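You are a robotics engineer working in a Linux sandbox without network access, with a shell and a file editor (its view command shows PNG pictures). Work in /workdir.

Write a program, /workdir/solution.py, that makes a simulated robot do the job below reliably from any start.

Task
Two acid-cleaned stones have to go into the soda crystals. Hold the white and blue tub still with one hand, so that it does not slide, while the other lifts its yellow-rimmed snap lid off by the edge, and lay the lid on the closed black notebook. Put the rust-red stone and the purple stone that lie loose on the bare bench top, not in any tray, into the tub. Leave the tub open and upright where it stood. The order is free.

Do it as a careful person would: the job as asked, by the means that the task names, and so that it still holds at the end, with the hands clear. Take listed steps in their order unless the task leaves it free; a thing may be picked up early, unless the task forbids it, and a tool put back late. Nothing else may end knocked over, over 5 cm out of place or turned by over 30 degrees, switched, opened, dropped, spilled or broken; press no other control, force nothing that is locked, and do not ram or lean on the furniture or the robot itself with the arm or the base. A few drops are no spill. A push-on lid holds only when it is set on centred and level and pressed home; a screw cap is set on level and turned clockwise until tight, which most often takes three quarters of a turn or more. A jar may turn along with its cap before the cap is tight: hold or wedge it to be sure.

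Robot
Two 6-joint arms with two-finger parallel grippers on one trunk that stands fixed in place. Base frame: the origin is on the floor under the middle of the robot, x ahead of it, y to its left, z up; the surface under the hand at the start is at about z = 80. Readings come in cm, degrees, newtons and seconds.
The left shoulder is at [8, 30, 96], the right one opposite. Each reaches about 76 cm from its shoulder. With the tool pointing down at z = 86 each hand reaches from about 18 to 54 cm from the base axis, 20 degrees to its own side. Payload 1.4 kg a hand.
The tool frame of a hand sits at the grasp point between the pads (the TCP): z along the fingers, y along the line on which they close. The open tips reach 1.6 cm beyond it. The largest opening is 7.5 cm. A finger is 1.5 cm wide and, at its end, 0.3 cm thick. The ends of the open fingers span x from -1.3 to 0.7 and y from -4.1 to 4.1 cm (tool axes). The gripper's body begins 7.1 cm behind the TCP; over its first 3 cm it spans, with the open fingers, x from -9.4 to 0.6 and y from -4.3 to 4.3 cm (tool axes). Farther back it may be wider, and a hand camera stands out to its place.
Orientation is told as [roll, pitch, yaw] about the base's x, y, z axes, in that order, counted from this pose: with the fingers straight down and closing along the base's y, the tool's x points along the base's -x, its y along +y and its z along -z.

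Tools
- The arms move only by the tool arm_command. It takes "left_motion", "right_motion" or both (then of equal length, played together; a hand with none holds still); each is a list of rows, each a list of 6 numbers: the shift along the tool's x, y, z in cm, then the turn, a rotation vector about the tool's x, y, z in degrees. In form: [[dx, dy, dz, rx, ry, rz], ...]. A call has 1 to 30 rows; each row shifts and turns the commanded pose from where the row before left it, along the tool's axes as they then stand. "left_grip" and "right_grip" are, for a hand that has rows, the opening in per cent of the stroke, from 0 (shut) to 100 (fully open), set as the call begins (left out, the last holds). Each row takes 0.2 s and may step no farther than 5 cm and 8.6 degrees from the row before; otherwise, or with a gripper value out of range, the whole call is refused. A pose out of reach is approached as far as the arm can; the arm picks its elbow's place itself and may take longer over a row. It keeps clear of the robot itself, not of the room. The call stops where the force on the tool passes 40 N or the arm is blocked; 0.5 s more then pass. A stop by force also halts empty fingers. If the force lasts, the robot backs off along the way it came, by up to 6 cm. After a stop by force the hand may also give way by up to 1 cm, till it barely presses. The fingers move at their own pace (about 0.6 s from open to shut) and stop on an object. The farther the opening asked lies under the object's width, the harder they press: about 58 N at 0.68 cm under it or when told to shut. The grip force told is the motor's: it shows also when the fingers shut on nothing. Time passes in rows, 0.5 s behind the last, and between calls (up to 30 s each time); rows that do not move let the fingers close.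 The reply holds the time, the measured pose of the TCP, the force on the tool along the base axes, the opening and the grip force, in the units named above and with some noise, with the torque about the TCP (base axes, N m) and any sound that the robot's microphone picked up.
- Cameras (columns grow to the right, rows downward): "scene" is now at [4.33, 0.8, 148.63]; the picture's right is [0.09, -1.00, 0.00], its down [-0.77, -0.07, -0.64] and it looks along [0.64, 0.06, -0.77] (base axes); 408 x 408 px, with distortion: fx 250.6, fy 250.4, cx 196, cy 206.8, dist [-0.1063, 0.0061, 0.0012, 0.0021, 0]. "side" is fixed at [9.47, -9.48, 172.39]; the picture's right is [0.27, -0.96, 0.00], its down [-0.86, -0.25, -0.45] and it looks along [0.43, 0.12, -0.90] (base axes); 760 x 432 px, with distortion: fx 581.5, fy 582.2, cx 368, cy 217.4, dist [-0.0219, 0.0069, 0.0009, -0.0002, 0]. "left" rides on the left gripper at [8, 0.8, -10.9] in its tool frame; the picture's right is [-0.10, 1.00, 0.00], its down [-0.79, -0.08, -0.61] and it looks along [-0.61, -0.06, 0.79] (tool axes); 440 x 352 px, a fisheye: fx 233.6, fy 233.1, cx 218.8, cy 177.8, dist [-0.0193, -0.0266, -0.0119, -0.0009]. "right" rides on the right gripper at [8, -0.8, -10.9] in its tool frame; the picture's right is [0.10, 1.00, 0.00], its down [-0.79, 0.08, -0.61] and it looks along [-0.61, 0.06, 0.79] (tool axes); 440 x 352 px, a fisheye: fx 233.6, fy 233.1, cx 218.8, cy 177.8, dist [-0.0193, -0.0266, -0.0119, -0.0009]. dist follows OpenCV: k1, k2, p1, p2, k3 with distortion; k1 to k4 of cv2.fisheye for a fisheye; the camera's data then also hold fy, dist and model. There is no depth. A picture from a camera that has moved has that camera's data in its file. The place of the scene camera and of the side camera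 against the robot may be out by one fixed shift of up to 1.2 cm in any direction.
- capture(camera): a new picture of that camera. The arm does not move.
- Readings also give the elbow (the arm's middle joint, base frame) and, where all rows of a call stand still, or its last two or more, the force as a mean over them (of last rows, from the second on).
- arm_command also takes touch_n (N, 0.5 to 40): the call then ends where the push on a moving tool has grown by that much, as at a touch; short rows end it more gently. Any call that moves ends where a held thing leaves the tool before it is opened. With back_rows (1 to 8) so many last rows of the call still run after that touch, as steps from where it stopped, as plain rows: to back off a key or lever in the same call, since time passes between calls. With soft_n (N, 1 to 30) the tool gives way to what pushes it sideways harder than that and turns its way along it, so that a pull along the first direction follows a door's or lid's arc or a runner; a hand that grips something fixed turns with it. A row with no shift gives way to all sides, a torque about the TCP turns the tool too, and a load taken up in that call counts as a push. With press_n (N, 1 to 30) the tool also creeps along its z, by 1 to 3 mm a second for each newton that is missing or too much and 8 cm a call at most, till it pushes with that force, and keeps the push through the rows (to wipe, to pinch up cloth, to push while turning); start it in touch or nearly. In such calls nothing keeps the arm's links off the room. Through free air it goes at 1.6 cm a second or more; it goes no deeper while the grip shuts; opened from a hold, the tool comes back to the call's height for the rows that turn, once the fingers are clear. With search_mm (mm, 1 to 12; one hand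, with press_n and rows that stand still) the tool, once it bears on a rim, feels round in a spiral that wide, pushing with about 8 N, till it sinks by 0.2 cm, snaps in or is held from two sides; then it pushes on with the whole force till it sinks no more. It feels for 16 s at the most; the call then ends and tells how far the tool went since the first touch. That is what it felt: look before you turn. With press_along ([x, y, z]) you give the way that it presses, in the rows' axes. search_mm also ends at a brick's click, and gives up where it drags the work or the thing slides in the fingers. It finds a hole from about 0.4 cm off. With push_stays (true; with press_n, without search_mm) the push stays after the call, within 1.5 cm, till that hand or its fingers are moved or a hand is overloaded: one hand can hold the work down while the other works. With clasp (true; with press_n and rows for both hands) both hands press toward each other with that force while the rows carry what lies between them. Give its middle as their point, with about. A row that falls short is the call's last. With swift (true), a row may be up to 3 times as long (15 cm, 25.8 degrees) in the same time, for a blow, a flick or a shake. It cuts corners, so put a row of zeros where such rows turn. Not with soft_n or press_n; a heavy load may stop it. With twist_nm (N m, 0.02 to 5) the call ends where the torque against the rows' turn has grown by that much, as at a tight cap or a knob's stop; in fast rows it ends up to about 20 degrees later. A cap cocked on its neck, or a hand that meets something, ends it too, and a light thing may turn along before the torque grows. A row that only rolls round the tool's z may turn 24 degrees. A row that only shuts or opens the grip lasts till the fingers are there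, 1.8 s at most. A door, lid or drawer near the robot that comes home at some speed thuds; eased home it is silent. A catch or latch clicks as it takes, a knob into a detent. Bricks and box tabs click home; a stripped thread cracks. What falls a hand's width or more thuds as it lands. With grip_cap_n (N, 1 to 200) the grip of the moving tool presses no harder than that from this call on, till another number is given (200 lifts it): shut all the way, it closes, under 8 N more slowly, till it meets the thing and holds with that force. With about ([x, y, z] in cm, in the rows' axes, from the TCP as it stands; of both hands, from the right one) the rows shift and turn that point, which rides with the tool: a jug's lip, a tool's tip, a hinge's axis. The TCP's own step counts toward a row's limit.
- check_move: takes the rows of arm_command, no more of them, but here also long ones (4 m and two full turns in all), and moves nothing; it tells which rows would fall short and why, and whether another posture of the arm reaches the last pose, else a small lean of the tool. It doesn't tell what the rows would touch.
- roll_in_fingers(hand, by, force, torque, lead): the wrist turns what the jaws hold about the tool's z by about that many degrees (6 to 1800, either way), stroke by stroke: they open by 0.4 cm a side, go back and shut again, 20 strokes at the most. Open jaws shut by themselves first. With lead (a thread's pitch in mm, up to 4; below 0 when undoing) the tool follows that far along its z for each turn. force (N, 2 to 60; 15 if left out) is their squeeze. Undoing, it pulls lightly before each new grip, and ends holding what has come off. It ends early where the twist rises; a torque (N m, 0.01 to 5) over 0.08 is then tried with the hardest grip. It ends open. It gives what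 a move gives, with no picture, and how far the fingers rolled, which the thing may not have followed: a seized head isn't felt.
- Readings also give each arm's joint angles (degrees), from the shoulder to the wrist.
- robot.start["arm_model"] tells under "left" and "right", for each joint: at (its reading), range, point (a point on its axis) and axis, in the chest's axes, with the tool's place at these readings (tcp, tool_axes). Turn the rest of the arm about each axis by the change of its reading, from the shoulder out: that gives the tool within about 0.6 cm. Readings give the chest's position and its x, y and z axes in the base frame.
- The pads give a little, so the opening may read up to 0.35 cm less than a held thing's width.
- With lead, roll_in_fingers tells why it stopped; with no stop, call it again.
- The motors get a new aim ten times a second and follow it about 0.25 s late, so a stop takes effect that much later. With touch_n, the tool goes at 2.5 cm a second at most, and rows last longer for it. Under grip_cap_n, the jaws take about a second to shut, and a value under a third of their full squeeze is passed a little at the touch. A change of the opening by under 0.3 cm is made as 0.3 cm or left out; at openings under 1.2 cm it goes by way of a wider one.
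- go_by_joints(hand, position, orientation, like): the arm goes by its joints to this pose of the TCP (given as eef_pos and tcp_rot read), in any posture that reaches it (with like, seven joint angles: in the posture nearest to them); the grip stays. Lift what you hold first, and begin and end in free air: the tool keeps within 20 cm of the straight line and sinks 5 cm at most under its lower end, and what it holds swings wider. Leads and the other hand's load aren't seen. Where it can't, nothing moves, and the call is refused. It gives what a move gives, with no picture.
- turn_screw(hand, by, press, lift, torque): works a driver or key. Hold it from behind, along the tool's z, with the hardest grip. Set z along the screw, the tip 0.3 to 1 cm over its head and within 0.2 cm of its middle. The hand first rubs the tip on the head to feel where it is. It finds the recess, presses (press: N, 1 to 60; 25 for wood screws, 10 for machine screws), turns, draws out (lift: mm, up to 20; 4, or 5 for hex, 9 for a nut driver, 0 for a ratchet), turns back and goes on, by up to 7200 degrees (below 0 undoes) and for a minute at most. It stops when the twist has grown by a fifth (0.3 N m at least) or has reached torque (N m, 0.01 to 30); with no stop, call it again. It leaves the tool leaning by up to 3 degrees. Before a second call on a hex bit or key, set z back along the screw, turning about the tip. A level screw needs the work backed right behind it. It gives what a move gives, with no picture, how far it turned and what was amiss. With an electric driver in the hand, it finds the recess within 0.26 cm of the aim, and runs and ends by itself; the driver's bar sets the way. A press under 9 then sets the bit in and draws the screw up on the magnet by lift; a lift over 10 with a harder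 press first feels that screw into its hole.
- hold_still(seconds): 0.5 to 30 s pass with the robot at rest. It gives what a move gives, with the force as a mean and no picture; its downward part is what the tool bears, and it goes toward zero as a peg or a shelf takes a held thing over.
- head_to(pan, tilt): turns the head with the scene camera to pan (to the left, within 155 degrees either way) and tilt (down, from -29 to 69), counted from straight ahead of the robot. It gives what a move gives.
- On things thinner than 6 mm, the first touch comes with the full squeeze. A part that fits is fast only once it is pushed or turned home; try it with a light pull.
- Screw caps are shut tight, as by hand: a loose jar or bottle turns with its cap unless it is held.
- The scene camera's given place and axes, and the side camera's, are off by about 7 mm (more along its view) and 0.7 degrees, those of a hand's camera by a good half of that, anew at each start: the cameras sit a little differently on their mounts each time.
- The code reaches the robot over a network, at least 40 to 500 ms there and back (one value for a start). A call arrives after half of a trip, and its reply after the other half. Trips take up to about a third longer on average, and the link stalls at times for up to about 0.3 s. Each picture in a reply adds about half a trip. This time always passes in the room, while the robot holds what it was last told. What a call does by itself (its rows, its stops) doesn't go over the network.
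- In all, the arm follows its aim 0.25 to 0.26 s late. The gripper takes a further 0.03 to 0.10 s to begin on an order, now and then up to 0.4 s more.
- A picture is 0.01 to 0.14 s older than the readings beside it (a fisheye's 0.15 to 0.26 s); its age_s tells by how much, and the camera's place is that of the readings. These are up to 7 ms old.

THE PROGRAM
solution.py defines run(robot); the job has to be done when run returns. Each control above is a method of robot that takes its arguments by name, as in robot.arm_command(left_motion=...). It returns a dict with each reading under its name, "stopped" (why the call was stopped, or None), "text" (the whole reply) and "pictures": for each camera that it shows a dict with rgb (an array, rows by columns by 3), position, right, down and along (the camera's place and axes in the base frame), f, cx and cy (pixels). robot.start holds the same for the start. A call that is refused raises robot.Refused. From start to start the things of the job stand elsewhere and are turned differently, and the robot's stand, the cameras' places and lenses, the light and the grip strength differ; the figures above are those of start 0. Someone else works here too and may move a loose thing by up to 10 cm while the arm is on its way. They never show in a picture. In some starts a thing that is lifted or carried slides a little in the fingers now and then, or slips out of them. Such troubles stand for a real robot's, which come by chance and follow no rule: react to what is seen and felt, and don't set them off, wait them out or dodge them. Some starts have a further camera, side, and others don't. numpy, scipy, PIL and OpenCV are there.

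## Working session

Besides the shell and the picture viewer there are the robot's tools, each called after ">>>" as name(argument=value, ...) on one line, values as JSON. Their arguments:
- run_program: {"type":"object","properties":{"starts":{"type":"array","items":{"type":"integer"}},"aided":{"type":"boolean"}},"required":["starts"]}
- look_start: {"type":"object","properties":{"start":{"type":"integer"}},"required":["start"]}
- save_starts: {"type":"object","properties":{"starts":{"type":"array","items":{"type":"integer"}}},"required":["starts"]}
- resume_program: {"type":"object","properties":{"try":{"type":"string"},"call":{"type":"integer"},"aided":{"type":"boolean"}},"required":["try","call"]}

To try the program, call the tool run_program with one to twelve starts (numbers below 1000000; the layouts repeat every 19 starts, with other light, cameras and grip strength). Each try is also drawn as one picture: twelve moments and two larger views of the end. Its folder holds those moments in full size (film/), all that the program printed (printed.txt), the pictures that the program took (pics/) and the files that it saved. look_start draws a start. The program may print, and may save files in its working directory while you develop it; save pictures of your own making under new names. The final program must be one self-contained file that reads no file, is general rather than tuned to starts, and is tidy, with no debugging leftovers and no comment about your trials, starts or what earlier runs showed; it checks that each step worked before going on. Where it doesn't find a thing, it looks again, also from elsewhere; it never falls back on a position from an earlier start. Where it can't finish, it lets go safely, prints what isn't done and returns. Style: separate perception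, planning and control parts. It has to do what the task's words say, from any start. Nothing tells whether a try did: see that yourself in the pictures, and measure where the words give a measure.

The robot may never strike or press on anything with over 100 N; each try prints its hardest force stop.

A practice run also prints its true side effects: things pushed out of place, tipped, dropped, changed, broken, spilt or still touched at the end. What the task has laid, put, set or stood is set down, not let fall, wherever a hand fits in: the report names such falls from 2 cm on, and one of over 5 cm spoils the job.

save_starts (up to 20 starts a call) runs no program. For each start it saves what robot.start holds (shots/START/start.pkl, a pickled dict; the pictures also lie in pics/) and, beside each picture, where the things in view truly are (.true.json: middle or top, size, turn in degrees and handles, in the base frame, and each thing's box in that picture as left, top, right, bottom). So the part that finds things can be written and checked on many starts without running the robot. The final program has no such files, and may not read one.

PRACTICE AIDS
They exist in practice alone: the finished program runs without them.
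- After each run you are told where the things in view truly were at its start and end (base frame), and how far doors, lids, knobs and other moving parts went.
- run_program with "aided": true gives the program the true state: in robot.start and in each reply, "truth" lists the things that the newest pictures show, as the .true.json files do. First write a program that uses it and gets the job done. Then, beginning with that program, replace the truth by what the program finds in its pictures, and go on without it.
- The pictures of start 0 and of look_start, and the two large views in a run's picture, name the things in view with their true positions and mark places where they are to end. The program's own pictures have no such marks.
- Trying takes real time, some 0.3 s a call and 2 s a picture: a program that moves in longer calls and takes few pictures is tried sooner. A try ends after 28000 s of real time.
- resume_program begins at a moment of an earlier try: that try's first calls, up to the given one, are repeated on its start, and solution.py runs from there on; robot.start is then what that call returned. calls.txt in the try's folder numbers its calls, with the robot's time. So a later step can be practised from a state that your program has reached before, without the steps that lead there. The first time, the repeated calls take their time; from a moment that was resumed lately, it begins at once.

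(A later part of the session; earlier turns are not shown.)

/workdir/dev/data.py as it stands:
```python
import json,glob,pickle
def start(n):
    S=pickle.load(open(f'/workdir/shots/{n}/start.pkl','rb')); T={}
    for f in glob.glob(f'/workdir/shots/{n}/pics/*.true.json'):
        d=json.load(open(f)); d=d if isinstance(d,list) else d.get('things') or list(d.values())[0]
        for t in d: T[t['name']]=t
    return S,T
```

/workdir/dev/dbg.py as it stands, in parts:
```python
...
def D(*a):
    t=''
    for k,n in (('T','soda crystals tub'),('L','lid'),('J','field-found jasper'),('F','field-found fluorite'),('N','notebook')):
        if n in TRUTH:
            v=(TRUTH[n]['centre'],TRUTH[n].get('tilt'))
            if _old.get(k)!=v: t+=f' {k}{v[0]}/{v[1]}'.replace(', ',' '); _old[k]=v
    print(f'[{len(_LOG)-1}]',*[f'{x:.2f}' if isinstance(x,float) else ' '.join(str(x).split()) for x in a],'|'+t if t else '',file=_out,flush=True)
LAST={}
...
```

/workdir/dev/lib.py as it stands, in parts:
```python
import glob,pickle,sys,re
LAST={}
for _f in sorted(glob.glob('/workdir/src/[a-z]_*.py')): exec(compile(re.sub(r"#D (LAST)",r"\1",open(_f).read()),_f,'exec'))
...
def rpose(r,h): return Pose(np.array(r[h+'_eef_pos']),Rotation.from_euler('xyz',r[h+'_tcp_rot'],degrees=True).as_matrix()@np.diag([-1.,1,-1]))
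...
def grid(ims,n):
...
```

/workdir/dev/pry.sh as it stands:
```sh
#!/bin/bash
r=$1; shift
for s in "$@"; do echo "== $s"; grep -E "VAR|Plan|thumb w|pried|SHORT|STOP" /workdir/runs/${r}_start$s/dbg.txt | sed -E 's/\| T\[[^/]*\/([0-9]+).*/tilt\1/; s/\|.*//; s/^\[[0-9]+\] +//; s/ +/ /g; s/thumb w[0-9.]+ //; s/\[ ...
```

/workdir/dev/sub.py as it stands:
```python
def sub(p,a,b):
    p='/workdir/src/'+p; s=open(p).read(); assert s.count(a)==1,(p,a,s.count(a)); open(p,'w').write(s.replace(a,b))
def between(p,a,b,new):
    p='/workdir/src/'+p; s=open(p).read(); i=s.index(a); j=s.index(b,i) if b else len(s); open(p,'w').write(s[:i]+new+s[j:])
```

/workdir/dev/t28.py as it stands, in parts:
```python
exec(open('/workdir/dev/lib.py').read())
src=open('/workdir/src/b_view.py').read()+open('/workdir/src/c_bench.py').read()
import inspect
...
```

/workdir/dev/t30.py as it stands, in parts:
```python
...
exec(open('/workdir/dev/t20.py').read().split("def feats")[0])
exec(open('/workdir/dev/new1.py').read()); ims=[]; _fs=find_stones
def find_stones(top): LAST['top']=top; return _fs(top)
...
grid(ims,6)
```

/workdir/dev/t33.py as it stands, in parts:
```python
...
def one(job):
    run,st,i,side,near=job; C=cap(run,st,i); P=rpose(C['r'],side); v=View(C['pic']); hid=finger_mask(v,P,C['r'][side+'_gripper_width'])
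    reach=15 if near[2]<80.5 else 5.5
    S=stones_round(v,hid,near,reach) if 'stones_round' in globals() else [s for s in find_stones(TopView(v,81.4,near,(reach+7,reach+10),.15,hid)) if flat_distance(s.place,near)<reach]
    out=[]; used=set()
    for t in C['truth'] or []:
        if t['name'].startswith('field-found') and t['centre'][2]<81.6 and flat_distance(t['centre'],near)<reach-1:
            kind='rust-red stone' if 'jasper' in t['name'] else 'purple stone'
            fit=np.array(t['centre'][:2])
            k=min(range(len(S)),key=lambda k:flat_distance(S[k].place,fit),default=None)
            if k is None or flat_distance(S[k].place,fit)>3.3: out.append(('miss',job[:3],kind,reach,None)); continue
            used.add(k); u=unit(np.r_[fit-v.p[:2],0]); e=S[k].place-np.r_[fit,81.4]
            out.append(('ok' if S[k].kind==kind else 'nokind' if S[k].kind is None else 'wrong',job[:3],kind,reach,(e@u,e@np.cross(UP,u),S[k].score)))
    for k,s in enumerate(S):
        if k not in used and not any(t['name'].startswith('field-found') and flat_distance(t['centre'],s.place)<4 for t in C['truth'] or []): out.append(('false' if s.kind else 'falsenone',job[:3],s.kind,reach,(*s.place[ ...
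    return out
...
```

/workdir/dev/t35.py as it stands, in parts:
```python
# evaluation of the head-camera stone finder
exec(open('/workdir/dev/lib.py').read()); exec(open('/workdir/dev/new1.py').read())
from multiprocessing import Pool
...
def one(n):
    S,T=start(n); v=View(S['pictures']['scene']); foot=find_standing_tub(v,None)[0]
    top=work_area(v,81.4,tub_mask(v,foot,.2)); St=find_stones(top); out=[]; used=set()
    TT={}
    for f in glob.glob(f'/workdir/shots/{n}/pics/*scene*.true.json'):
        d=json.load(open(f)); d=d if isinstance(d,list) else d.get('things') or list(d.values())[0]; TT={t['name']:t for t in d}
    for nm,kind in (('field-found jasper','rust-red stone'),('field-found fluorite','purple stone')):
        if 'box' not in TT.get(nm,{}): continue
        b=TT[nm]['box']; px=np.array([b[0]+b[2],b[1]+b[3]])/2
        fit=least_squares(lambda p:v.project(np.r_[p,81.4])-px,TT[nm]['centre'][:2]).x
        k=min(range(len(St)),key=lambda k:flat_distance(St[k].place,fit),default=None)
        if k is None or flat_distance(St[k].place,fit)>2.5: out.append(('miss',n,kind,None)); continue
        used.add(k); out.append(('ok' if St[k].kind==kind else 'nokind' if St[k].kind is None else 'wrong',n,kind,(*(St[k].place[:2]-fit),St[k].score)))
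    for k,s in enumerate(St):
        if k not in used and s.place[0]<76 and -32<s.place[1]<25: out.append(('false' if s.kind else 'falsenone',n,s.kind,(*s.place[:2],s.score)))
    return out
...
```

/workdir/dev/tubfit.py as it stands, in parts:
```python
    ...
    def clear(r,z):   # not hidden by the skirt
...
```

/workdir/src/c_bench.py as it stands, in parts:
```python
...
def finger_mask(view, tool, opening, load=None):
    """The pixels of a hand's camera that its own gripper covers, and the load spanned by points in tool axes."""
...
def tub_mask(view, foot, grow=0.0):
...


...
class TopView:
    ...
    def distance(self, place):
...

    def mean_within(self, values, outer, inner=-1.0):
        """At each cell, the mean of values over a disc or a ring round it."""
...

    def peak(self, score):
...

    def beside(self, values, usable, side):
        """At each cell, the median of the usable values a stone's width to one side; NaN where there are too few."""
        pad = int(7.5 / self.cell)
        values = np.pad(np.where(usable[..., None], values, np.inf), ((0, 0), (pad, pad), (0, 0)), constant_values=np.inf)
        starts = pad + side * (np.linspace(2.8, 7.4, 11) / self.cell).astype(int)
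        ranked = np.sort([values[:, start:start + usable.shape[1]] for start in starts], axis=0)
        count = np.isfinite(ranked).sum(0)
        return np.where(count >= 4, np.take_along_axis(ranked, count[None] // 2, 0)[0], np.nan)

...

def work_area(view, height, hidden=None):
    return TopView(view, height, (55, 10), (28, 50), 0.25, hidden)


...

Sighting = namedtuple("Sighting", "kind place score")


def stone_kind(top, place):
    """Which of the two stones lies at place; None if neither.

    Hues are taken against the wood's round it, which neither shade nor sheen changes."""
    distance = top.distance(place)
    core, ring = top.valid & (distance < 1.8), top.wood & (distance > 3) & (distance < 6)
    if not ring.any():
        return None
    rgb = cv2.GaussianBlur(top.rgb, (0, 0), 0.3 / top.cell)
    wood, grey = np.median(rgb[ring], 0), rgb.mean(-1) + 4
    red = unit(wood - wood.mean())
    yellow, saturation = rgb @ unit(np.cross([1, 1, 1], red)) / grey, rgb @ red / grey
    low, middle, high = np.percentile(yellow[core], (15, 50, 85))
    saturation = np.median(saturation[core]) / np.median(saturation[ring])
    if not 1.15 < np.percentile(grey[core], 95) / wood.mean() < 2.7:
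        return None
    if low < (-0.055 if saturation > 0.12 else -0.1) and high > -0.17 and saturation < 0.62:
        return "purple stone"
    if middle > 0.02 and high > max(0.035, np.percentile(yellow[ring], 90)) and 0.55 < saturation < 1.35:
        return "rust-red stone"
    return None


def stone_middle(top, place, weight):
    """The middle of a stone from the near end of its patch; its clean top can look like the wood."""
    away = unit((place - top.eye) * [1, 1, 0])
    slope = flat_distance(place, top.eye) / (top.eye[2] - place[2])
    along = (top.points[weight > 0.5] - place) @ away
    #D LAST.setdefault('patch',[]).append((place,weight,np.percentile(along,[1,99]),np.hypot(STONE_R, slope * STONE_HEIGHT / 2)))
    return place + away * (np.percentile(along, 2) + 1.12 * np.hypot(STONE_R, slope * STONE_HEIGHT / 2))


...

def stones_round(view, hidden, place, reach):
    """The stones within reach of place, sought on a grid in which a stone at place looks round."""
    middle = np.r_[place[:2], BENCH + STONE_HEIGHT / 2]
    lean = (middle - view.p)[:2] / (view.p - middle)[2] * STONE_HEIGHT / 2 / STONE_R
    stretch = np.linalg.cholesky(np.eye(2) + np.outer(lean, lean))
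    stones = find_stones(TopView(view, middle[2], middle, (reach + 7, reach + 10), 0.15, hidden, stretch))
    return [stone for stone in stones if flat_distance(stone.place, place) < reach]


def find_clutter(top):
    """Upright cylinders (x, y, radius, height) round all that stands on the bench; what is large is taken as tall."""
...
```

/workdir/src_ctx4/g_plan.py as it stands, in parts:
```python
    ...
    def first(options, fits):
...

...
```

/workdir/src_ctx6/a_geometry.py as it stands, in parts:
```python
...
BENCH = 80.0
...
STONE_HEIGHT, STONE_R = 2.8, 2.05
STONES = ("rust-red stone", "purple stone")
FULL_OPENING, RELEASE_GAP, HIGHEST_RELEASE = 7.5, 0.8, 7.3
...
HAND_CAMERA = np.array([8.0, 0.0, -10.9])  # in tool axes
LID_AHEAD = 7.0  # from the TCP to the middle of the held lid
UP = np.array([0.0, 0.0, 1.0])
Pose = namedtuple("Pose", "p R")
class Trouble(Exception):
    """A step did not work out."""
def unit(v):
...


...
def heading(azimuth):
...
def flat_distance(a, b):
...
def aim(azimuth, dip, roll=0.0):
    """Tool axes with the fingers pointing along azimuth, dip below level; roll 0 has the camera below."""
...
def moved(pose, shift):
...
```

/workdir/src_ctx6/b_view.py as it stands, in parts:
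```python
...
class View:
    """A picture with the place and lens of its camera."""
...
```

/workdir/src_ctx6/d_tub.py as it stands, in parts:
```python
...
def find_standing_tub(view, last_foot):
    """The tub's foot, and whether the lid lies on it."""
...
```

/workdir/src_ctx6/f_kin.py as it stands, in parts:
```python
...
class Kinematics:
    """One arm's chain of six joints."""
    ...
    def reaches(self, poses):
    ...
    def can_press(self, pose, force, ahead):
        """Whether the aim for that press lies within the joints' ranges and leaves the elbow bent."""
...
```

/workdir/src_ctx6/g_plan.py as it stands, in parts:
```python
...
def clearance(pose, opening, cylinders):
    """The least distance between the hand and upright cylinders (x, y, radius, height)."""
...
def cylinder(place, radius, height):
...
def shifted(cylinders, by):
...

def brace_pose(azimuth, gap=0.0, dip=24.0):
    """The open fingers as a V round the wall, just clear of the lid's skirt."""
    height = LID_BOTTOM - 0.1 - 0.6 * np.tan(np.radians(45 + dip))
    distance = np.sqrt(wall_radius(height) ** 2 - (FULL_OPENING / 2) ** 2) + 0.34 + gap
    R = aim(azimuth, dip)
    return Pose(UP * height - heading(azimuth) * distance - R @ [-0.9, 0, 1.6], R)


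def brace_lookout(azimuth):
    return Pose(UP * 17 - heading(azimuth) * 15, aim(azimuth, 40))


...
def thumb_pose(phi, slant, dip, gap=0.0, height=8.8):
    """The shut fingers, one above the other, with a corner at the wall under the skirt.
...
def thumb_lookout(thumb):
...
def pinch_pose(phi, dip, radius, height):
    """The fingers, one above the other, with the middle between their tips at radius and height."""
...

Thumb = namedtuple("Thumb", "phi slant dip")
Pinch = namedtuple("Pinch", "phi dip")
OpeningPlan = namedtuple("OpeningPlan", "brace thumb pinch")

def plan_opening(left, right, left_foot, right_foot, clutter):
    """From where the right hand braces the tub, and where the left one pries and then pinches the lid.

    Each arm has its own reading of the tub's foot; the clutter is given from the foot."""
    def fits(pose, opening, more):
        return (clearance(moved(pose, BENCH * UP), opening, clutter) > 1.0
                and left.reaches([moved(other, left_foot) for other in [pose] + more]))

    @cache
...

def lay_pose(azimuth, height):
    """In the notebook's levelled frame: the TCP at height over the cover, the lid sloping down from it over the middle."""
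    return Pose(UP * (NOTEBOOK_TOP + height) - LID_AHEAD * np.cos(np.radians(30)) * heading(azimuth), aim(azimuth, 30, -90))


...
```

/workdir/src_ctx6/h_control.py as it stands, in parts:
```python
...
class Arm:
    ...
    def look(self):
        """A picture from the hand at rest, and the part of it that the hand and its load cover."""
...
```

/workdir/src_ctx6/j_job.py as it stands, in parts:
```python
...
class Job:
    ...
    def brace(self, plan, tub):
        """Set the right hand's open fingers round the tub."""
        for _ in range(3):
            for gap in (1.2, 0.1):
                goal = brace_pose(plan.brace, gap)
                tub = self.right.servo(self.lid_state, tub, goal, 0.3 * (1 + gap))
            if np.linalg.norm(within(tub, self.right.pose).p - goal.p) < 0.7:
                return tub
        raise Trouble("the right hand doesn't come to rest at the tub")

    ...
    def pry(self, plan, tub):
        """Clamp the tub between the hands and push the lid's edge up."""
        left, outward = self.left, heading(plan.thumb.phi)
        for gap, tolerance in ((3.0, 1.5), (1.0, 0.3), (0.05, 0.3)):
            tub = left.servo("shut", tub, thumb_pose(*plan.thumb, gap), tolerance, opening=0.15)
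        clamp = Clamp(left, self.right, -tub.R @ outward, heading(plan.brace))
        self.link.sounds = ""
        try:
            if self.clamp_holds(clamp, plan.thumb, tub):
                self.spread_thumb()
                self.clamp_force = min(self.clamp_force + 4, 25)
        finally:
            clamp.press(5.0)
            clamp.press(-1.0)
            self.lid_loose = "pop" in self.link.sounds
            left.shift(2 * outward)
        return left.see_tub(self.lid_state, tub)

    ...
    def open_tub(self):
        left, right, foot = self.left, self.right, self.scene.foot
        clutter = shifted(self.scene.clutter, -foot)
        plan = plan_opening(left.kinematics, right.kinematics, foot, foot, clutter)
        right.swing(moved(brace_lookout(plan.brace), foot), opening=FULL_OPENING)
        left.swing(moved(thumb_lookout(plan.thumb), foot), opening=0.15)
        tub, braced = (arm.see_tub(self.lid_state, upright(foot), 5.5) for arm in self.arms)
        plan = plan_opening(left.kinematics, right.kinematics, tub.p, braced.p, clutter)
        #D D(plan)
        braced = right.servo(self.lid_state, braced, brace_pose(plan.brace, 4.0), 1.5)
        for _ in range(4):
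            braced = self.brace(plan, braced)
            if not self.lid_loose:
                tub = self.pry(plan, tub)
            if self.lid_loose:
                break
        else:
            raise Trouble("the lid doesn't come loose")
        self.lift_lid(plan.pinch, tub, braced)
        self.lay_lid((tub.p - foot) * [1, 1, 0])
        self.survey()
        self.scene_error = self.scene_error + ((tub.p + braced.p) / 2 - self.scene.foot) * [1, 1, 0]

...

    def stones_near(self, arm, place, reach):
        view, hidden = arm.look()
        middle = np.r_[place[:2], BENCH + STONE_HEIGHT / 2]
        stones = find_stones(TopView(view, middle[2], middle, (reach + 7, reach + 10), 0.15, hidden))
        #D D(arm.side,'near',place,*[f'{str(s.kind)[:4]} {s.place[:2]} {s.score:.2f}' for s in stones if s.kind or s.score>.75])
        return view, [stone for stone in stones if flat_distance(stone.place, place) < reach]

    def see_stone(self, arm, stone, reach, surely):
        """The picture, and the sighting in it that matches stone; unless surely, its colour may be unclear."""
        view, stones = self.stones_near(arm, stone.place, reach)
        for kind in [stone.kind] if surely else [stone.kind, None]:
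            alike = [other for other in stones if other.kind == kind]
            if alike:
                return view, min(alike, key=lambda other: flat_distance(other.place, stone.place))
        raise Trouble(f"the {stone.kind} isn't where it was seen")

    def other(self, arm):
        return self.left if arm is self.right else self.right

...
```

View /workdir/v/a.png

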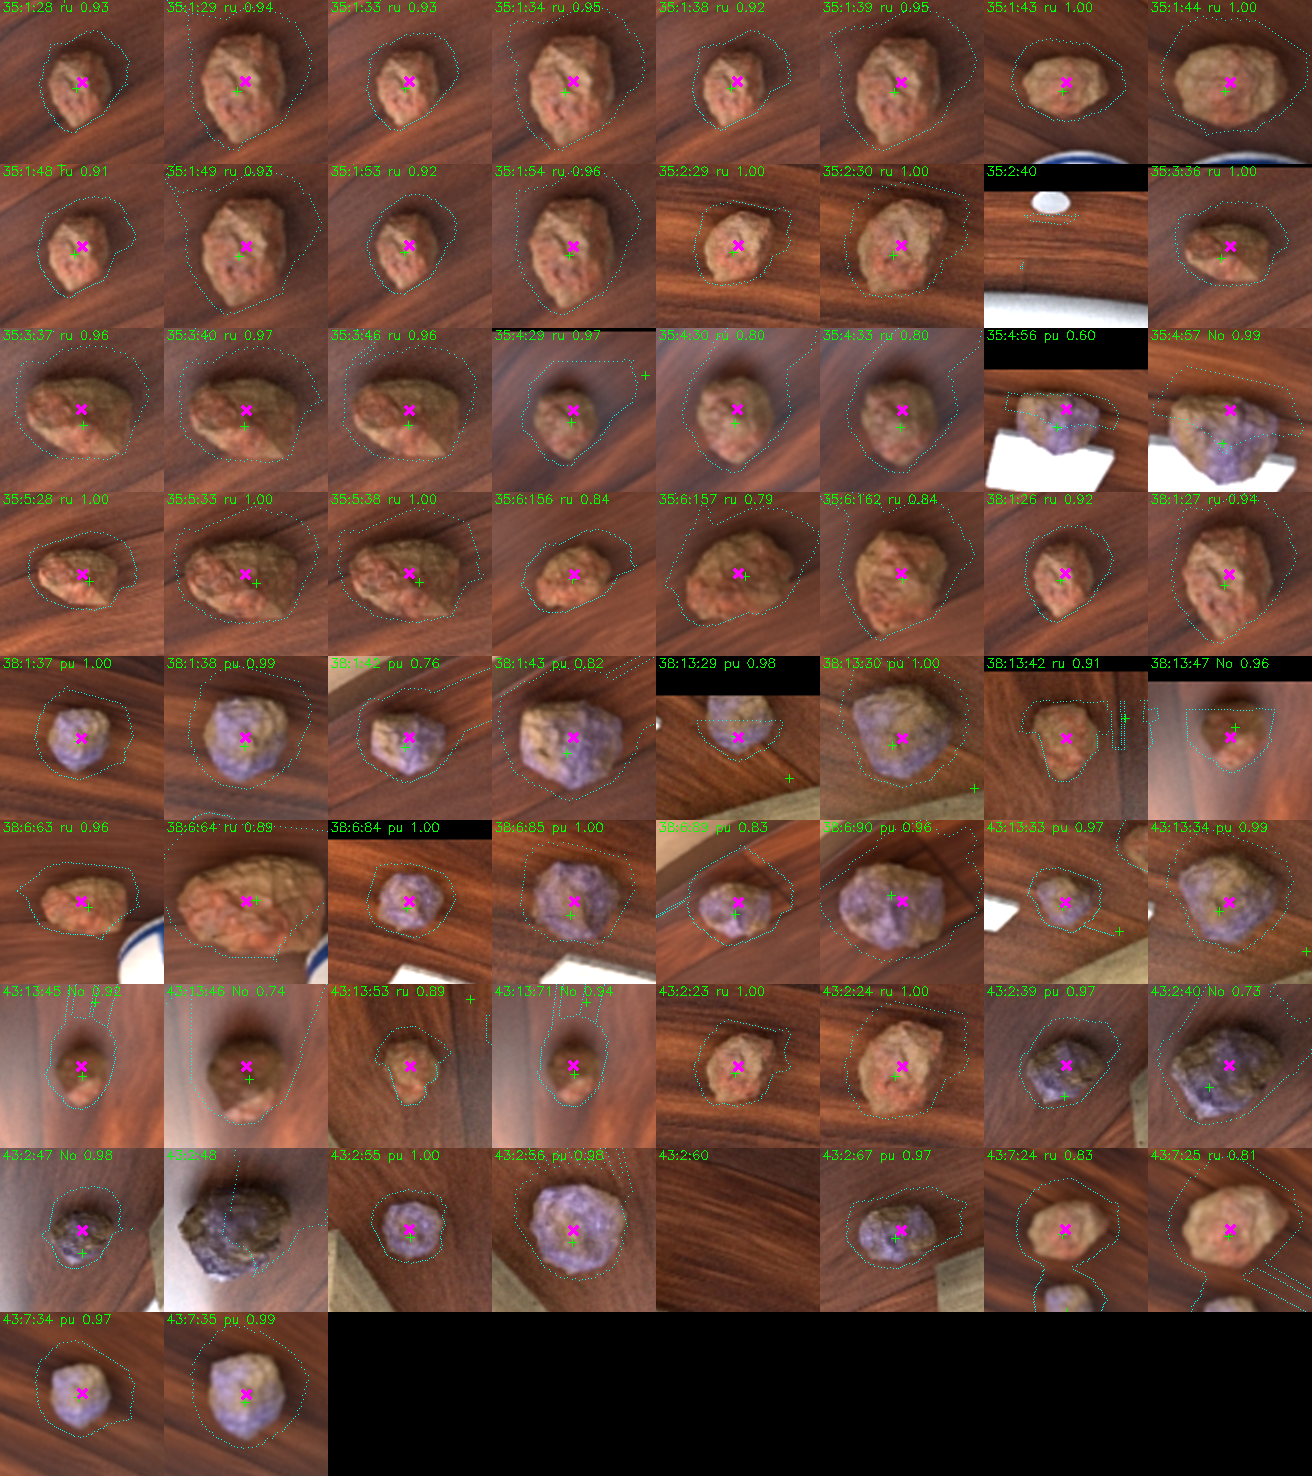

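```bash
cd /workdir && python3 - <<'EOF'
exec(open('/workdir/dev/sub.py').read())
f='c_bench.py'
between(f,'    def beside(self','\n\ndef work_area','''    def change_along_grain(self, usable):
        """How sharply the colour changes along the rows, against what is usual; grain and sheen hardly do."""
        blur = 0.25 / self.cell
        slope = ndimage.gaussian_filter(np.log(self.rgb + 4), (blur, blur, 0), order=(0, 1, 0))
        size = np.linalg.norm(slope, axis=-1)
        scatter = np.cov(slope[usable & (size <= np.percentile(size[usable], 85))].T) + 1e-9 * np.eye(3)
        change = np.sqrt(ndimage.gaussian_filter(np.einsum("ijk,kl,ijl->ij", slope, np.linalg.inv(scatter), slope), 1.2 * blur))
        return change / (np.median(change[usable]) + 1e-9)
''')
sub(f,'''    """Which of the two stones lies at place; None if neither.
''','''    """Which of the two stones lies at place; DIM if the thing is too dark to tell, None if it is neither.
''')
sub(f,'''    if not 1.15 < np.percentile(grey[core], 95) / wood.mean() < 2.7:
        return None
''','''    brightness = np.percentile(grey[core], 95) / wood.mean()
    if not 1.15 < brightness < 2.7:
        return DIM if brightness < 2 else None
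''')
sub(f,'''Sighting = namedtuple("Sighting", "kind place score")
''','''Sighting = namedtuple("Sighting", "kind place score")
DIM = "dim thing"
''')
between(f,'def stone_middle','def stones_round','''def stony_cells(top):
    """How surely each cell lies between two sharp ends a stone's width apart, clear of larger or paler things."""
    labels, _ = ndimage.label(top.mean_within(top.foreign, 0.5) > 0.85)
    large = np.bincount(labels.ravel())[labels] * top.cell ** 2 > 22
    other = (labels > 0) & (large | (top.light > top.wood_light + 1.0))
    usable = (top.mean_within(~top.valid, 1.0) < 0.01) & (top.mean_within(other, 1.6) < 0.01)
    if usable.sum() < 200:
        return np.zeros(usable.shape)
    ends = np.clip(top.change_along_grain(usable) - 2.1, 0, 1) * usable
    between = ndimage.grey_closing(ends, (1, int(3.4 / top.cell) | 1)) * usable
    return ndimage.grey_erosion(between, (1, int(0.8 / top.cell) | 1))


def find_stones(top):
    """Things of a stone's size that lie on the bare bench, the clearest first."""
    stony = stony_cells(top)
    bare = top.mean_within(top.wood, 5.5, 3.0) / np.maximum(top.mean_within(top.valid, 5.5, 3.0), 0.3)
    score = (top.mean_within(stony, 1.5) - 1.5 * top.mean_within(stony, 4.4, 3.4)) * np.clip((bare - 0.45) / 0.25, 0, 1)
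    #D LAST.update(top=top,stony=stony,usable=top.valid,score=score.copy())
    patches, _ = ndimage.label(ndimage.binary_opening(stony > 0.5, iterations=int(0.5 / top.cell)))
    sightings = []
    for _ in range(8):
        place, value = top.peak(score)
        if value < 0.55:
            break
        score[top.distance(place) < 3.8] = 0
        votes = np.bincount(patches[top.distance(place) < 1.5], minlength=2)
        patch = stony * (patches == 1 + votes[1:].argmax())
        if patch[top.distance(place) < 3.2].sum() * top.cell ** 2 < 6:
            continue
        for _ in range(3):
            weight = patch * (top.distance(place) < 3.3)
            place = np.tensordot(weight, top.points, 2) / weight.sum()
        place = place + 0.35 * unit((place - top.eye) * [1, 1, 0])  # the patch takes in the shadow at the stone's foot
        sightings.append(Sighting(stone_kind(top, place), place, value))
    return sightings


''')
f='j_job.py'
between(f,'    def stones_near','    def other(','''    def stones_near(self, arm, place, reach):
        view, hidden = arm.look()
        stones = stones_round(view, hidden, place, reach)
        #D D(arm.side,'near',place,*[f'{str(s.kind)[:4]} {s.place[:2]} {s.score:.2f}' for s in stones])
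        return view, stones

    def see_stone(self, arm, stone, reach, surely):
        """The picture, and the sighting in it that matches stone; unless surely, it may seem of neither kind."""
        view, stones = self.stones_near(arm, stone.place, reach)
        for kind in (stone.kind, DIM) if surely else (stone.kind, DIM, None):
            alike = [other for other in stones if other.kind == kind]
            if alike:
                return view, min(alike, key=lambda other: flat_distance(other.place, stone.place))
        raise Trouble(f"the {stone.kind} isn't where it was seen")

''')
EOF
sed -i "/new1.py/d" dev/t33.py; sed -i "s/; exec(open('\/workdir\/dev\/new1.py').read())//" dev/t35.py; sed -i "s/exec(open('\/workdir\/dev\/new1.py').read()); //" dev/t30.py
sed -i "s/'nokind' if S\[k\].kind is None else/'nokind' if S[k].kind is None else 'dim' if S[k].kind==DIM else/; s/'false' if s.kind else/'false' if s.kind in STONES else/; s/fit)>3.3/fit)>5/; s/s.place)<4 for/s.place)<5 for/" dev/t33.py
sed -i "s/'false' if s.kind else/'false' if s.kind in STONES else/" dev/t35.py
python3 dev/t35.py | cut -c1-300; python3 dev/t33.py
```

```text
Counter({'ok': 110, 'falsenone': 35, 'miss': 3, 'nokind': 2, 'false': 2})
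miss ['2(2)p', '21(2)p', '40(2)p']
nokind ['2(2)r', '5(5)r']
wrong []
false ['2(2)p[ 54.6 -28.2   0.7]', '25(6)r[75.3  8.1  0.7]']
mean [ 0.58 -0.01  0.98] sd [0.31 0.21 0.04] score p5 0.9225497126579285
94 Counter({('ok', 5.5): 59, ('ok', 15): 8, ('falsenone', 15): 5, ('miss', 15): 3, ('nokind', 5.5): 3, ('falsenone', 5.5): 1, ('dim', 5.5): 1, ('miss', 5.5): 1})
miss 038:13:39 rust-red stone 15 None
nokind 038:13:42 rust-red stone 5.5 [-0.02 -0.14  0.92]
nokind 038:13:47 rust-red stone 5.5 [-0.31 -0.83  0.97]
miss 038:13:49 rust-red stone 15 None
miss 043:2:34 purple stone 15 None
nokind 043:2:47 purple stone 5.5 [0.16 0.4  0.99]
miss 043:2:48 purple stone 5.5 None
mean [ 0.47 -0.09  0.93] sd [1.51 0.66 0.08] score p5 0.8061693966388702
```

```bash
cd /workdir && python3 - <<'EOF'
exec(open('/workdir/dev/sub.py').read())
sub('c_bench.py',"    if not 1.15 < brightness","    #D LAST.setdefault('kinds',[]).append((place,np.array([low,middle,high,np.percentile(yellow[ring], 90),saturation,brightness])))\n    if not 1.15 < brightness")
EOF
cat > dev/t36.py <<'EOF'
exec(open('/workdir/dev/t33.py').read().split("if __name__")[0])
def feat(job):
    LAST.clear()
    if len(job)==1:
        S,T=start(job[0]); v=View(S['pictures']['scene']); foot=find_standing_tub(v,None)[0]; St=find_stones(work_area(v,81.4,tub_mask(v,foot,.2)))
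        off=(foot-T['soda crystals tub']['centre'])*[1,1,0]; T=list(T.values()); rad=3
        St=[s for s in St if s.place[0]<76 and -27<s.place[1]<25]
    else:
        run,st,i,side,near=job; C=cap(run,st,i); P=rpose(C['r'],side); v=View(C['pic']); off=0; T=C['truth']; rad=5
        St=stones_round(v,finger_mask(v,P,C['r'][side+'_gripper_width']),near,15 if near[2]<80.5 else 5.5)
    out=[]
    for s in St:
        f=min(LAST.get('kinds',[]),key=lambda k:flat_distance(k[0],s.place),default=None)
        t=min(T,key=lambda t:flat_distance(np.array(t['centre'])+off,s.place)); lab=t['name'] if flat_distance(np.array(t['centre'])+off,s.place)<rad else '-'
        if f: out.append((job[:3],lab,s,f[1]))
    return out
R=sum(Pool(4).map(feat,[(n,) for n in range(59)]+jobs),[])
print('low mid high ring90 sat bright')
for lab in sorted({r[1] for r in R}):
    for cam in (1,3):
        X=np.array([r[3] for r in R if r[1]==lab and len(r[0])==cam])
        if len(X): print(lab[-12:],'scene' if cam==1 else 'hand',len(X),*[np.array2string(np.percentile(X,q,axis=0),precision=3) for q in (0,50,100)])
for r in R:
    want={'field-found jasper':'rust-red stone','field-found fluorite':'purple stone'}.get(r[1])
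    if (want or r[2].kind in STONES) and r[2].kind!=want: print(r[0],r[1],r[2].kind,np.array2string(r[3],precision=3))
EOF
python3 dev/t36.py
```

```text
low mid high ring90 sat bright
- scene 4 [-0.032 -0.027 -0.02   0.001  0.392  1.162] [-0.006 -0.001  0.005  0.01   0.529  2.142] [0.009 0.048 0.073 0.017 0.772 2.406]
- hand 5 [-0.033 -0.023  0.001  0.036  0.629  1.017] [-0.012  0.005  0.03   0.076  1.032  1.246] [0.006 0.051 0.098 0.122 1.411 1.467]
und fluorite scene 56 [-0.12  -0.093 -0.067  0.005  0.154  1.681] [-0.098 -0.065 -0.026  0.017  0.321  1.908] [-0.071 -0.044  0.012  0.034  0.49   2.438]
und fluorite hand 28 [-0.148 -0.109 -0.067  0.001  0.211  1.164] [-0.121 -0.066  0.019  0.031  0.386  1.83 ] [0.007 0.017 0.055 0.057 1.341 2.407]
found jasper scene 56 [0.005 0.019 0.031 0.005 0.687 1.553] [0.021 0.039 0.057 0.02  0.825 1.844] [0.039 0.063 0.086 0.049 0.94  2.313]
found jasper hand 49 [-0.01   0.018  0.05  -0.007  0.685  1.006] [0.015 0.046 0.071 0.013 0.912 1.619] [0.058 0.095 0.124 0.05  1.548 2.258]
y geode half hand 1 [-0.037 -0.018 -0.01   0.008  0.652  1.194] [-0.037 -0.018 -0.01   0.008  0.652  1.194] [-0.037 -0.018 -0.01   0.008  0.652  1.194]
l pin magnet scene 4 [-0.027 -0.011 -0.002  0.013  0.277  2.348] [-0.011 -0.006  0.     0.015  0.387  2.382] [-0.006 -0.002  0.003  0.018  0.657  2.468]
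(2,) field-found jasper None [0.009 0.019 0.031 0.022 0.798 1.649]
(5,) field-found jasper None [0.005 0.022 0.032 0.005 0.848 1.658]
(25,) - rust-red stone [0.009 0.048 0.073 0.009 0.772 1.895]
('038', '1', 42) field-found fluorite None [0.004 0.014 0.028 0.031 1.327 1.353]
('038', '1', 43) field-found fluorite None [0.007 0.017 0.03  0.033 1.341 1.308]
('038', '13', 42) field-found jasper None [-0.007  0.018  0.054 -0.003  0.9    1.578]
('038', '13', 47) field-found jasper None [0.017 0.063 0.101 0.027 1.548 1.273]
('043', '13', 46) field-found jasper dim thing [0.035 0.064 0.096 0.02  1.463 1.054]
('043', '13', 46) field-found jasper dim thing [-0.01   0.025  0.09   0.02   1.165  1.07 ]
('043', '13', 63) field-found jasper dim thing [0.01  0.045 0.064 0.005 1.096 1.006]
('043', '2', 47) field-found fluorite None [-0.088 -0.018  0.051  0.022  0.682  1.182]
```

```bash
cd /workdir && python3 - <<'EOF'
exec(open('/workdir/dev/sub.py').read())
sub('c_bench.py',"if middle > 0.02 and high > max(0.035, np.percentile(yellow[ring], 90)) and 0.55 < saturation < 1.35:","if middle > 0.012 and high > max(0.025, np.percentile(yellow[ring], 90)) and 0.55 < saturation < 1.6:")
EOF
cat dev/t26.py; W=200 dev/pry.sh 043 6 | head -12; ls runs | tail -12
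```

```text
exec(open('/workdir/dev/lib.py').read())
import time
for n in list(range(19)):
    S,T=start(n); v=View(S['pictures']['scene']); foot,_=find_standing_tub(v,None); top=work_area(v,81.4,tub_mask(v,foot,.2))
    nb=np.array(T['notebook']['centre'])*[1,1,0]+UP*80+(foot-np.array(T['soda crystals tub']['centre']))*[1,1,0]
    cl=find_clutter(top); cl=cl[(cl[:,0]>nb[0]+12)|((abs(cl[:,1])<18)&(flat_distance(cl,foot)>8))]
    L,R=[Kinematics(S['arm_model'][s],np.array(S['chest position'])) for s in ('left','right')]
    t=time.time(); out=[]
    for d in (0,2):
        try: p=plan_opening(L,R,foot+d*unit(foot-L.points[0]),foot+d*unit(foot-R.points[0]),shifted(cl,-foot)); out.append((p.brace,tuple(p.thumb),tuple(p.pinch)))
        except Trouble: out.append(None)
    print(n,foot[:2].round(0),*out,[(r and round(float(r.height),1)) for r in (plan_release(a,foot,3.8,4.4) for a in (L,R))],f'{time.time()-t:.1f}s')
== 6

OpeningPlan(brace=64, thumb=Thumb(phi=76, slant=45, dip=8), pinch=Pinch(phi=108, dip=8)) | phi73 g-0.13 h9.17 l8.1 [2 7 0][-3 -7 1] | phi71 g-0.15 h8.93 l9.7 [1 12 2][-8 -15 2] | pried 17.00 2.50 | ph
OpeningPlan(brace=64, thumb=Thumb(phi=76, slant=45, dip=8), pinch=Pinch(phi=108, dip=8)) | phi76 g-0.11 h8.37 l6.5 [3 11 -1][-1 -9 1] | phi83 g0.18 h7.99 l5.1 [9 19 -4][-6 -18 3] | pried 25 2.50 tilt1
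OpeningPlan(brace=64, thumb=Thumb(phi=76, slant=55, dip=8), pinch=Pinch(phi=108, dip=8)) | phi78 g-0.18 h8.50 l6.0 [3 10 -2][-10 -12 1] | phi79 g-0.14 h8.19 l5.5 [4 19 -1][-9 -18 1] | pried 25 2.50 ti
OpeningPlan(brace=64, thumb=Thumb(phi=76, slant=45, dip=12), pinch=Pinch(phi=108, dip=8)) | phi75 g-0.15 h8.93 l6.6 [2 10 0][-11 -14 0] | phi77 g-0.17 h8.67 l6.5 [8 19 -1][-4 -18 3] | pried 25 2.50 ti
OpeningPlan(brace=60, thumb=Thumb(phi=76, slant=55, dip=8), pinch=Pinch(phi=108, dip=8)) | phi78 g-0.14 h8.47 l7.0 [3 11 -0][-9 -11 1] | phi82 g-0.09 h8.06 l6.5 [7 19 -1][-7 -18 2] | pried 25 2.50 til
OpeningPlan(brace=60, thumb=Thumb(phi=76, slant=55, dip=12), pinch=Pinch(phi=108, dip=8)) | phi80 g-0.13 h8.54 l4.6 [3 9 -0][-5 -10 2] | phi82 g-0.10 h8.53 l3.2 [6 19 -1][-1 -14 2] | pried 25 2.50 til
OpeningPlan(brace=56, thumb=Thumb(phi=76, slant=55, dip=16), pinch=Pinch(phi=116, dip=8)) | phi77 g-0.17 h8.74 l7.8 [5 10 -0][-4 -10 1] | phi78 g-0.20 h8.40 l7.5 [11 21 -2][-16 -22 1] | pried 25 2.50 
OpeningPlan(brace=56, thumb=Thumb(phi=84, slant=55, dip=8), pinch=Pinch(phi=116, dip=8)) | phi89 g-0.15 h8.44 l5.5 [3 12 -1][-8 -11 1] | phi91 g-0.17 h8.00 l4.2 [-0 21 -1][-5 -16 3] | pried 25 2.50 ti

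042_start25
042_start7
043_start13
043_start2
043_start6
043_start7
044_start6
045_start12
045_start2
045_start3
046_start12
046_start6
```

```bash
cd /workdir && cat > dev/t37.py <<'EOF'
exec(open('/workdir/dev/lib.py').read())
for n in map(int,sys.argv[1:]):
    S,T=start(n); v=View(S['pictures']['scene']); foot,_=find_standing_tub(v,None); top=work_area(v,81.4,tub_mask(v,foot,.2))
    true=np.r_[T['soda crystals tub']['centre'][:2],80]; nb=np.array(T['notebook']['centre'])+foot-true
    cl=find_clutter(top); cl=cl[(cl[:,0]>nb[0]+12)|((abs(cl[:,1])<18)&(flat_distance(cl,foot)>8))]; cl=shifted(cl,-foot)
    tall=cl[(cl[:,3]>5)&(cl[:,1]>0)&(cl[:,1]<15)]; print('start',n,true,'tray front',tall[:,0].min().round(1))
    L,R=[Kinematics(S['arm_model'][s],np.array(S['chest position'])) for s in ('left','right')]
    def most(arm,pose,d,ahead): return max([0]+[f for f in range(10,41,2) if arm.can_press(pose,f*d,ahead)])
    for ex in (0,1.5):
        print(' brace',ex,{az:[most(R,moved(brace_pose(az,0,dip),true+ex*unit(true-R.points[0])),heading(az),5.7*heading(az)) for dip in (24,16)] for az in range(56,90,4)})
    for phi in (60,68,76,84):
        print(' phi',phi,*[f"{sl}/{dip}:{clearance(moved(thumb_pose(phi,sl,dip),80*UP),2,cl):.1f},{most(L,moved(thumb_pose(phi,sl,dip),true),-heading(phi),np.zeros(3))}" for sl in (30,38,45,55) for dip in (8,16,24)])
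EOF
python3 dev/t37.py 6 1 18 15
```

```text
start 6 [64.  15.7 80. ] tray front 5.9
 brace 0 {56: [40, 40], 60: [40, 40], 64: [40, 40], 68: [20, 40], 72: [0, 40], 76: [0, 0], 80: [0, 0], 84: [0, 0], 88: [0, 0]}
 brace 1.5 {56: [40, 40], 60: [40, 40], 64: [0, 40], 68: [0, 40], 72: [0, 0], 76: [0, 0], 80: [0, 0], 84: [0, 0], 88: [0, 0]}
 phi 60 30/8:-0.4,0 30/16:-0.3,0 30/24:-0.4,0 38/8:-0.4,0 38/16:-0.4,0 38/24:-0.3,0 45/8:-0.4,0 45/16:-0.2,0 45/24:-0.5,0 55/8:-0.3,26 55/16:-0.4,0 55/24:-0.2,0
 phi 68 30/8:-0.4,0 30/16:-0.3,0 30/24:-0.3,0 38/8:-0.4,0 38/16:-0.3,0 38/24:-0.1,0 45/8:-0.1,30 45/16:-0.3,0 45/24:-0.2,0 55/8:-0.2,36 55/16:0.2,40 55/24:0.5,40
 phi 76 30/8:-0.3,0 30/16:-0.3,0 30/24:0.0,0 38/8:-0.1,38 38/16:-0.3,40 38/24:-0.1,0 45/8:0.2,40 45/16:0.7,40 45/24:1.1,40 55/8:2.1,40 55/16:2.5,40 55/24:2.7,40
 phi 84 30/8:0.0,40 30/16:0.4,40 30/24:0.6,0 38/8:1.3,40 38/16:1.7,40 38/24:1.9,40 45/8:2.6,40 45/16:2.8,40 45/24:3.0,40 55/8:4.2,40 55/16:4.1,40 55/24:4.2,40
start 1 [63.1 11.7 80. ] tray front 7.3
 brace 0 {56: [40, 40], 60: [40, 40], 64: [40, 40], 68: [40, 40], 72: [40, 40], 76: [36, 40], 80: [0, 40], 84: [0, 0], 88: [0, 0]}
 brace 1.5 {56: [40, 40], 60: [40, 40], 64: [40, 40], 68: [40, 40], 72: [22, 40], 76: [0, 40], 80: [0, 0], 84: [0, 0], 88: [0, 0]}
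 phi 60 30/8:-0.3,0 30/16:-0.4,0 30/24:-0.5,0 38/8:-0.4,0 38/16:-0.4,0 38/24:-0.3,0 45/8:-0.3,0 45/16:-0.3,0 45/24:-0.3,0 55/8:-0.1,30 55/16:0.0,40 55/24:0.1,0
 phi 68 30/8:-0.3,0 30/16:-0.3,0 30/24:-0.3,0 38/8:-0.1,0 38/16:-0.2,0 38/24:-0.0,0 45/8:-0.1,34 45/16:-0.3,40 45/24:0.3,0 55/8:1.1,40 55/16:1.4,40 55/24:1.8,40
 phi 76 30/8:-0.3,0 30/16:-0.4,0 30/24:-0.4,0 38/8:0.3,40 38/16:1.1,40 38/24:1.2,40 45/8:1.6,40 45/16:2.1,40 45/24:2.5,40 55/8:3.5,40 55/16:3.8,40 55/24:4.0,40
 phi 84 30/8:1.0,40 30/16:1.7,40 30/24:1.9,40 38/8:2.4,40 38/16:2.0,40 38/24:2.9,40 45/8:3.8,40 45/16:3.6,40 45/24:3.7,40 55/8:5.4,40 55/16:5.3,40 55/24:5.3,40
start 18 [56.3 14.1 80. ] tray front 10.6
 brace 0 {56: [40, 40], 60: [40, 40], 64: [40, 40], 68: [40, 40], 72: [40, 40], 76: [40, 40], 80: [40, 40], 84: [40, 40], 88: [40, 40]}
 brace 1.5 {56: [40, 40], 60: [40, 40], 64: [40, 40], 68: [40, 40], 72: [40, 40], 76: [40, 40], 80: [40, 40], 84: [40, 40], 88: [0, 40]}
 phi 60 30/8:-0.2,0 30/16:-0.4,0 30/24:-0.3,0 38/8:-0.4,0 38/16:-0.2,0 38/24:-0.0,0 45/8:-0.0,22 45/16:-0.3,40 45/24:0.6,40 55/8:1.0,26 55/16:1.0,38 55/24:1.1,40
 phi 68 30/8:-0.0,0 30/16:-0.0,0 30/24:0.6,0 38/8:0.3,28 38/16:1.0,40 38/24:1.0,40 45/8:1.0,30 45/16:1.3,40 45/24:1.6,40 55/8:2.3,36 55/16:2.7,40 55/24:3.1,40
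 phi 76 30/8:1.1,40 30/16:1.3,40 30/24:1.2,40 38/8:1.7,38 38/16:1.7,40 38/24:2.4,40 45/8:2.8,40 45/16:2.9,40 45/24:3.0,40 55/8:4.8,40 55/16:4.9,40 55/24:4.9,40
 phi 84 30/8:1.2,40 30/16:1.8,40 30/24:2.9,40 38/8:3.1,40 38/16:2.9,40 38/24:3.5,40 45/8:4.8,40 45/16:4.5,40 45/24:4.7,40 55/8:7.1,40 55/16:6.9,40 55/24:6.8,40
start 15 [55.7  6.6 80. ] tray front 10.4
 brace 0 {56: [40, 40], 60: [40, 40], 64: [40, 40], 68: [40, 40], 72: [40, 40], 76: [40, 40], 80: [40, 40], 84: [40, 40], 88: [40, 40]}
 brace 1.5 {56: [40, 40], 60: [40, 40], 64: [40, 40], 68: [40, 40], 72: [40, 40], 76: [40, 40], 80: [40, 40], 84: [40, 40], 88: [40, 40]}
 phi 60 30/8:-0.1,0 30/16:-0.3,0 30/24:-0.5,0 38/8:-0.1,28 38/16:-0.1,40 38/24:-0.2,0 45/8:-0.1,30 45/16:-0.3,40 45/24:0.2,40 55/8:0.6,38 55/16:0.6,40 55/24:0.7,40
 phi 68 30/8:-0.3,40 30/16:-0.3,40 30/24:-0.3,40 38/8:0.2,40 38/16:0.8,40 38/24:0.6,40 45/8:0.6,40 45/16:0.9,40 45/24:1.4,40 55/8:2.1,40 55/16:2.5,40 55/24:2.9,40
 phi 76 30/8:1.0,40 30/16:0.9,40 30/24:0.8,40 38/8:1.4,40 38/16:1.7,40 38/24:2.3,40 45/8:2.6,40 45/16:2.8,40 45/24:3.0,40 55/8:4.6,40 55/16:4.8,40 55/24:4.9,40
 phi 84 30/8:1.1,40 30/16:1.7,40 30/24:2.8,40 38/8:3.0,40 38/16:2.8,40 38/24:3.4,40 45/8:4.7,40 45/16:4.5,40 45/24:4.6,40 55/8:7.0,40 55/16:6.8,40 55/24:6.8,40
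```

```bash
cd /workdir && python3 - <<'EOF'
exec(open('/workdir/dev/sub.py').read())
f='g_plan.py'
sub(f,"def brace_pose(azimuth, gap=0.0, dip=24.0):","def brace_pose(azimuth, dip, gap=0.0):")
sub(f,'''def brace_lookout(azimuth):
    return Pose(UP * 17 - heading(azimuth) * 15, aim(azimuth, 40))''','''def brace_lookout(brace):
    return Pose(UP * 17 - heading(brace.azimuth) * 15, aim(brace.azimuth, brace.dip + 16))''')
sub(f,'''Thumb = namedtuple(''','''Brace = namedtuple("Brace", "azimuth dip")
Thumb = namedtuple(''')
between(f,'def plan_opening','def lay_pose','''def plan_opening(left, right, left_foot, right_foot, obstacles, tried=()):
    """From where the right hand braces the tub, and where the left one pries and then pinches the lid.

    The two hands are to push as nearly in line as they can, and unlike the plans tried.
    Each arm has its own reading of the tub's foot; the obstacles are given from the foot."""
    def fits(arm, foot, opening, poses):
        return (clearance(moved(poses[0], BENCH * UP), opening, obstacles) > 0.8
                and arm.reaches([moved(pose, foot) for pose in poses]))

    @cache
    def pries(thumb):
        pose = thumb_pose(*thumb)
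        return (fits(left, left_foot, 2.0, [pose, thumb_pose(*thumb, 3.0), thumb_lookout(thumb)])
                and left.can_press(moved(pose, left_foot), -CLAMP_FORCES[-1] * heading(thumb.phi), np.zeros(3)))

    @cache
    def pinches(pinch):
        return fits(left, left_foot, 2.6, [pinch_pose(*pinch, *place) for place in ((5.5, 11), (9, 11), (9, 16))])

    @cache
    def braces(brace):
        pose, push = brace_pose(*brace), heading(brace.azimuth)
        return (fits(right, right_foot, FULL_OPENING, [pose, brace_pose(*brace, 4.0), brace_lookout(brace)])
                and right.can_press(moved(pose, right_foot), CLAMP_FORCES[-1] * push, 5.7 * push))

    def cost(pair):
        brace, thumb = pair
        again = sum(abs(plan.thumb.phi - thumb.phi) < 6 for plan in tried)
        return (thumb.phi - brace.azimuth + abs(thumb.phi - 92) / 8 + (thumb.slant - 30) / 4
                + (thumb.dip - 8) / 4 + (24 - brace.dip) / 4 + 7 * again)

    thumbs = [Thumb(*values) for values in product(range(68, 101, 4), (30, 38, 45, 55), (8, 12, 16, 20))]
    pairs = [(Brace(thumb.phi - slack, dip), thumb) for thumb in thumbs for slack in range(0, 29, 4) for dip in (24, 20, 16)]
    for brace, thumb in sorted(pairs, key=cost):
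        if braces(brace) and pries(thumb):
            options = (Pinch(thumb.phi + more, dip) for dip in (8, 12, 16, 20) for more in (16, 8, 24, 0, 32, 40))
            pinch = next(filter(pinches, options), None)
            if pinch:
                return OpeningPlan(brace, thumb, pinch)
    raise Trouble("the tub stands where the two hands can't take it between them")


''')
sub('a_geometry.py',"LID_AHEAD =","CLAMP_FORCES = (21, 25, 29, 32)\nLID_AHEAD =")
f='j_job.py'
sub(f,"brace_pose(plan.brace, gap)","brace_pose(*plan.brace, gap)")
sub(f,"brace_pose(plan.brace, 4.0)","brace_pose(*plan.brace, 4.0)")
sub(f,"heading(plan.brace))","heading(plan.brace.azimuth))")
EOF
cat > dev/t26.py <<'EOF'
exec(open('/workdir/dev/lib.py').read())
import time
for n in list(map(int,sys.argv[1:])) or range(19):
    S,T=start(n); v=View(S['pictures']['scene']); foot,_=find_standing_tub(v,None); top=work_area(v,81.4,tub_mask(v,foot,.2))
    true=np.r_[T['soda crystals tub']['centre'][:2],80]; nb=np.array(T['notebook']['centre'])+foot-true
    cl=find_clutter(top); cl=cl[(cl[:,0]>nb[0]+12)|((abs(cl[:,1])<18)&(flat_distance(cl,foot)>8))]; cl=shifted(cl,-foot)
    cl=np.vstack([cl]+[cylinder(np.array(T[k]['centre'])-true,STONE_R,STONE_HEIGHT) for k in T if k.startswith('field-found')])
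    L,R=[Kinematics(S['arm_model'][s],np.array(S['chest position'])) for s in ('left','right')]
    t=time.time(); out=[]
    for d in (0,2):
        tried=[]
        for k in range(2):
            try: p=plan_opening(L,R,true+d*unit(true-L.points[0]),true+d*unit(true-R.points[0]),cl,tried); out.append('/'.join(','.join(map(str,x)) for x in p)); tried.append(p)
            except Trouble: out.append(None)
    print(n,true[:2].round(0),*out,f'{time.time()-t:.1f}s')
EOF
python3 dev/t26.py
```

```text
0 [44. 16.] 92,24/92,30,8/108,8 84,24/84,30,8/108,8 92,24/92,30,8/108,8 84,24/84,30,8/100,8 0.1s
1 [63. 12.] 76,20/76,45,8/100,8 68,24/68,55,8/100,8 76,16/76,45,8/100,8 68,24/68,55,8/100,8 1.9s
2 [43. -0.] 92,24/92,30,8/108,8 84,24/84,30,8/100,8 92,24/92,30,8/108,8 84,24/84,30,8/100,8 0.1s
3 [44. 14.] 92,24/92,30,8/108,8 84,24/84,30,8/100,8 92,24/92,30,8/108,8 84,24/84,30,8/100,8 0.1s
4 [53. 17.] 88,24/88,30,8/104,8 80,24/80,38,8/104,8 84,24/84,30,8/108,8 88,20/92,30,8/108,8 0.8s
5 [50. 11.] 92,24/92,30,8/108,8 84,24/84,30,8/100,8 92,24/92,30,8/108,8 84,24/84,30,8/100,8 0.1s
6 [64. 16.] 68,20/72,55,8/112,8 68,20/80,45,8/112,8 60,20/72,55,8/112,8 60,20/80,45,8/112,8 2.7s
7 [40.  9.] 72,24/72,30,8/96,8 72,24/72,30,8/96,8 72,24/72,30,8/88,8 72,24/72,30,8/88,8 0.2s
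8 [49.  3.] 68,24/68,30,8/84,8 68,24/68,30,8/84,8 68,24/68,30,8/84,8 68,24/68,30,8/84,8 0.2s
9 [45. 22.] 92,24/92,30,8/116,8 84,24/84,30,8/116,8 92,24/92,30,8/108,8 84,24/84,30,8/108,8 0.1s
10 [50. 13.] 88,24/88,30,8/104,8 80,24/80,30,8/96,8 88,24/88,30,8/104,8 80,24/80,30,8/96,8 0.1s
11 [44. 12.] 88,24/88,30,8/104,8 80,24/80,30,8/96,8 88,24/88,30,8/104,8 80,24/80,30,8/96,8 0.1s
12 [44. 17.] 92,24/92,30,8/108,8 84,24/84,30,8/108,8 92,24/92,30,8/108,8 84,24/84,30,8/100,8 0.1s
13 [47. -0.] 92,24/92,30,8/108,8 84,24/84,30,8/100,8 92,24/92,30,8/108,8 84,24/84,30,8/100,8 0.1s
14 [43. 12.] 92,24/92,30,8/108,8 84,24/84,30,8/100,8 92,24/92,30,8/108,8 84,24/84,30,8/100,8 0.1s
15 [56.  7.] 88,24/88,30,8/104,8 80,24/80,30,8/96,8 84,24/84,30,8/100,8 76,24/76,30,8/100,8 0.2s
16 [44.  0.] 92,24/92,30,8/108,8 84,24/84,30,8/100,8 92,24/92,30,8/108,8 84,24/84,30,8/100,8 0.1s
17 [42. 13.] 92,24/92,30,8/108,8 84,24/84,30,8/100,8 92,24/92,30,8/108,8 84,24/84,30,8/100,8 0.1s
18 [56. 14.] 84,24/84,30,8/100,8 76,24/76,30,8/100,8 80,24/80,30,8/104,8 72,24/72,38,8/104,8 0.4s
```

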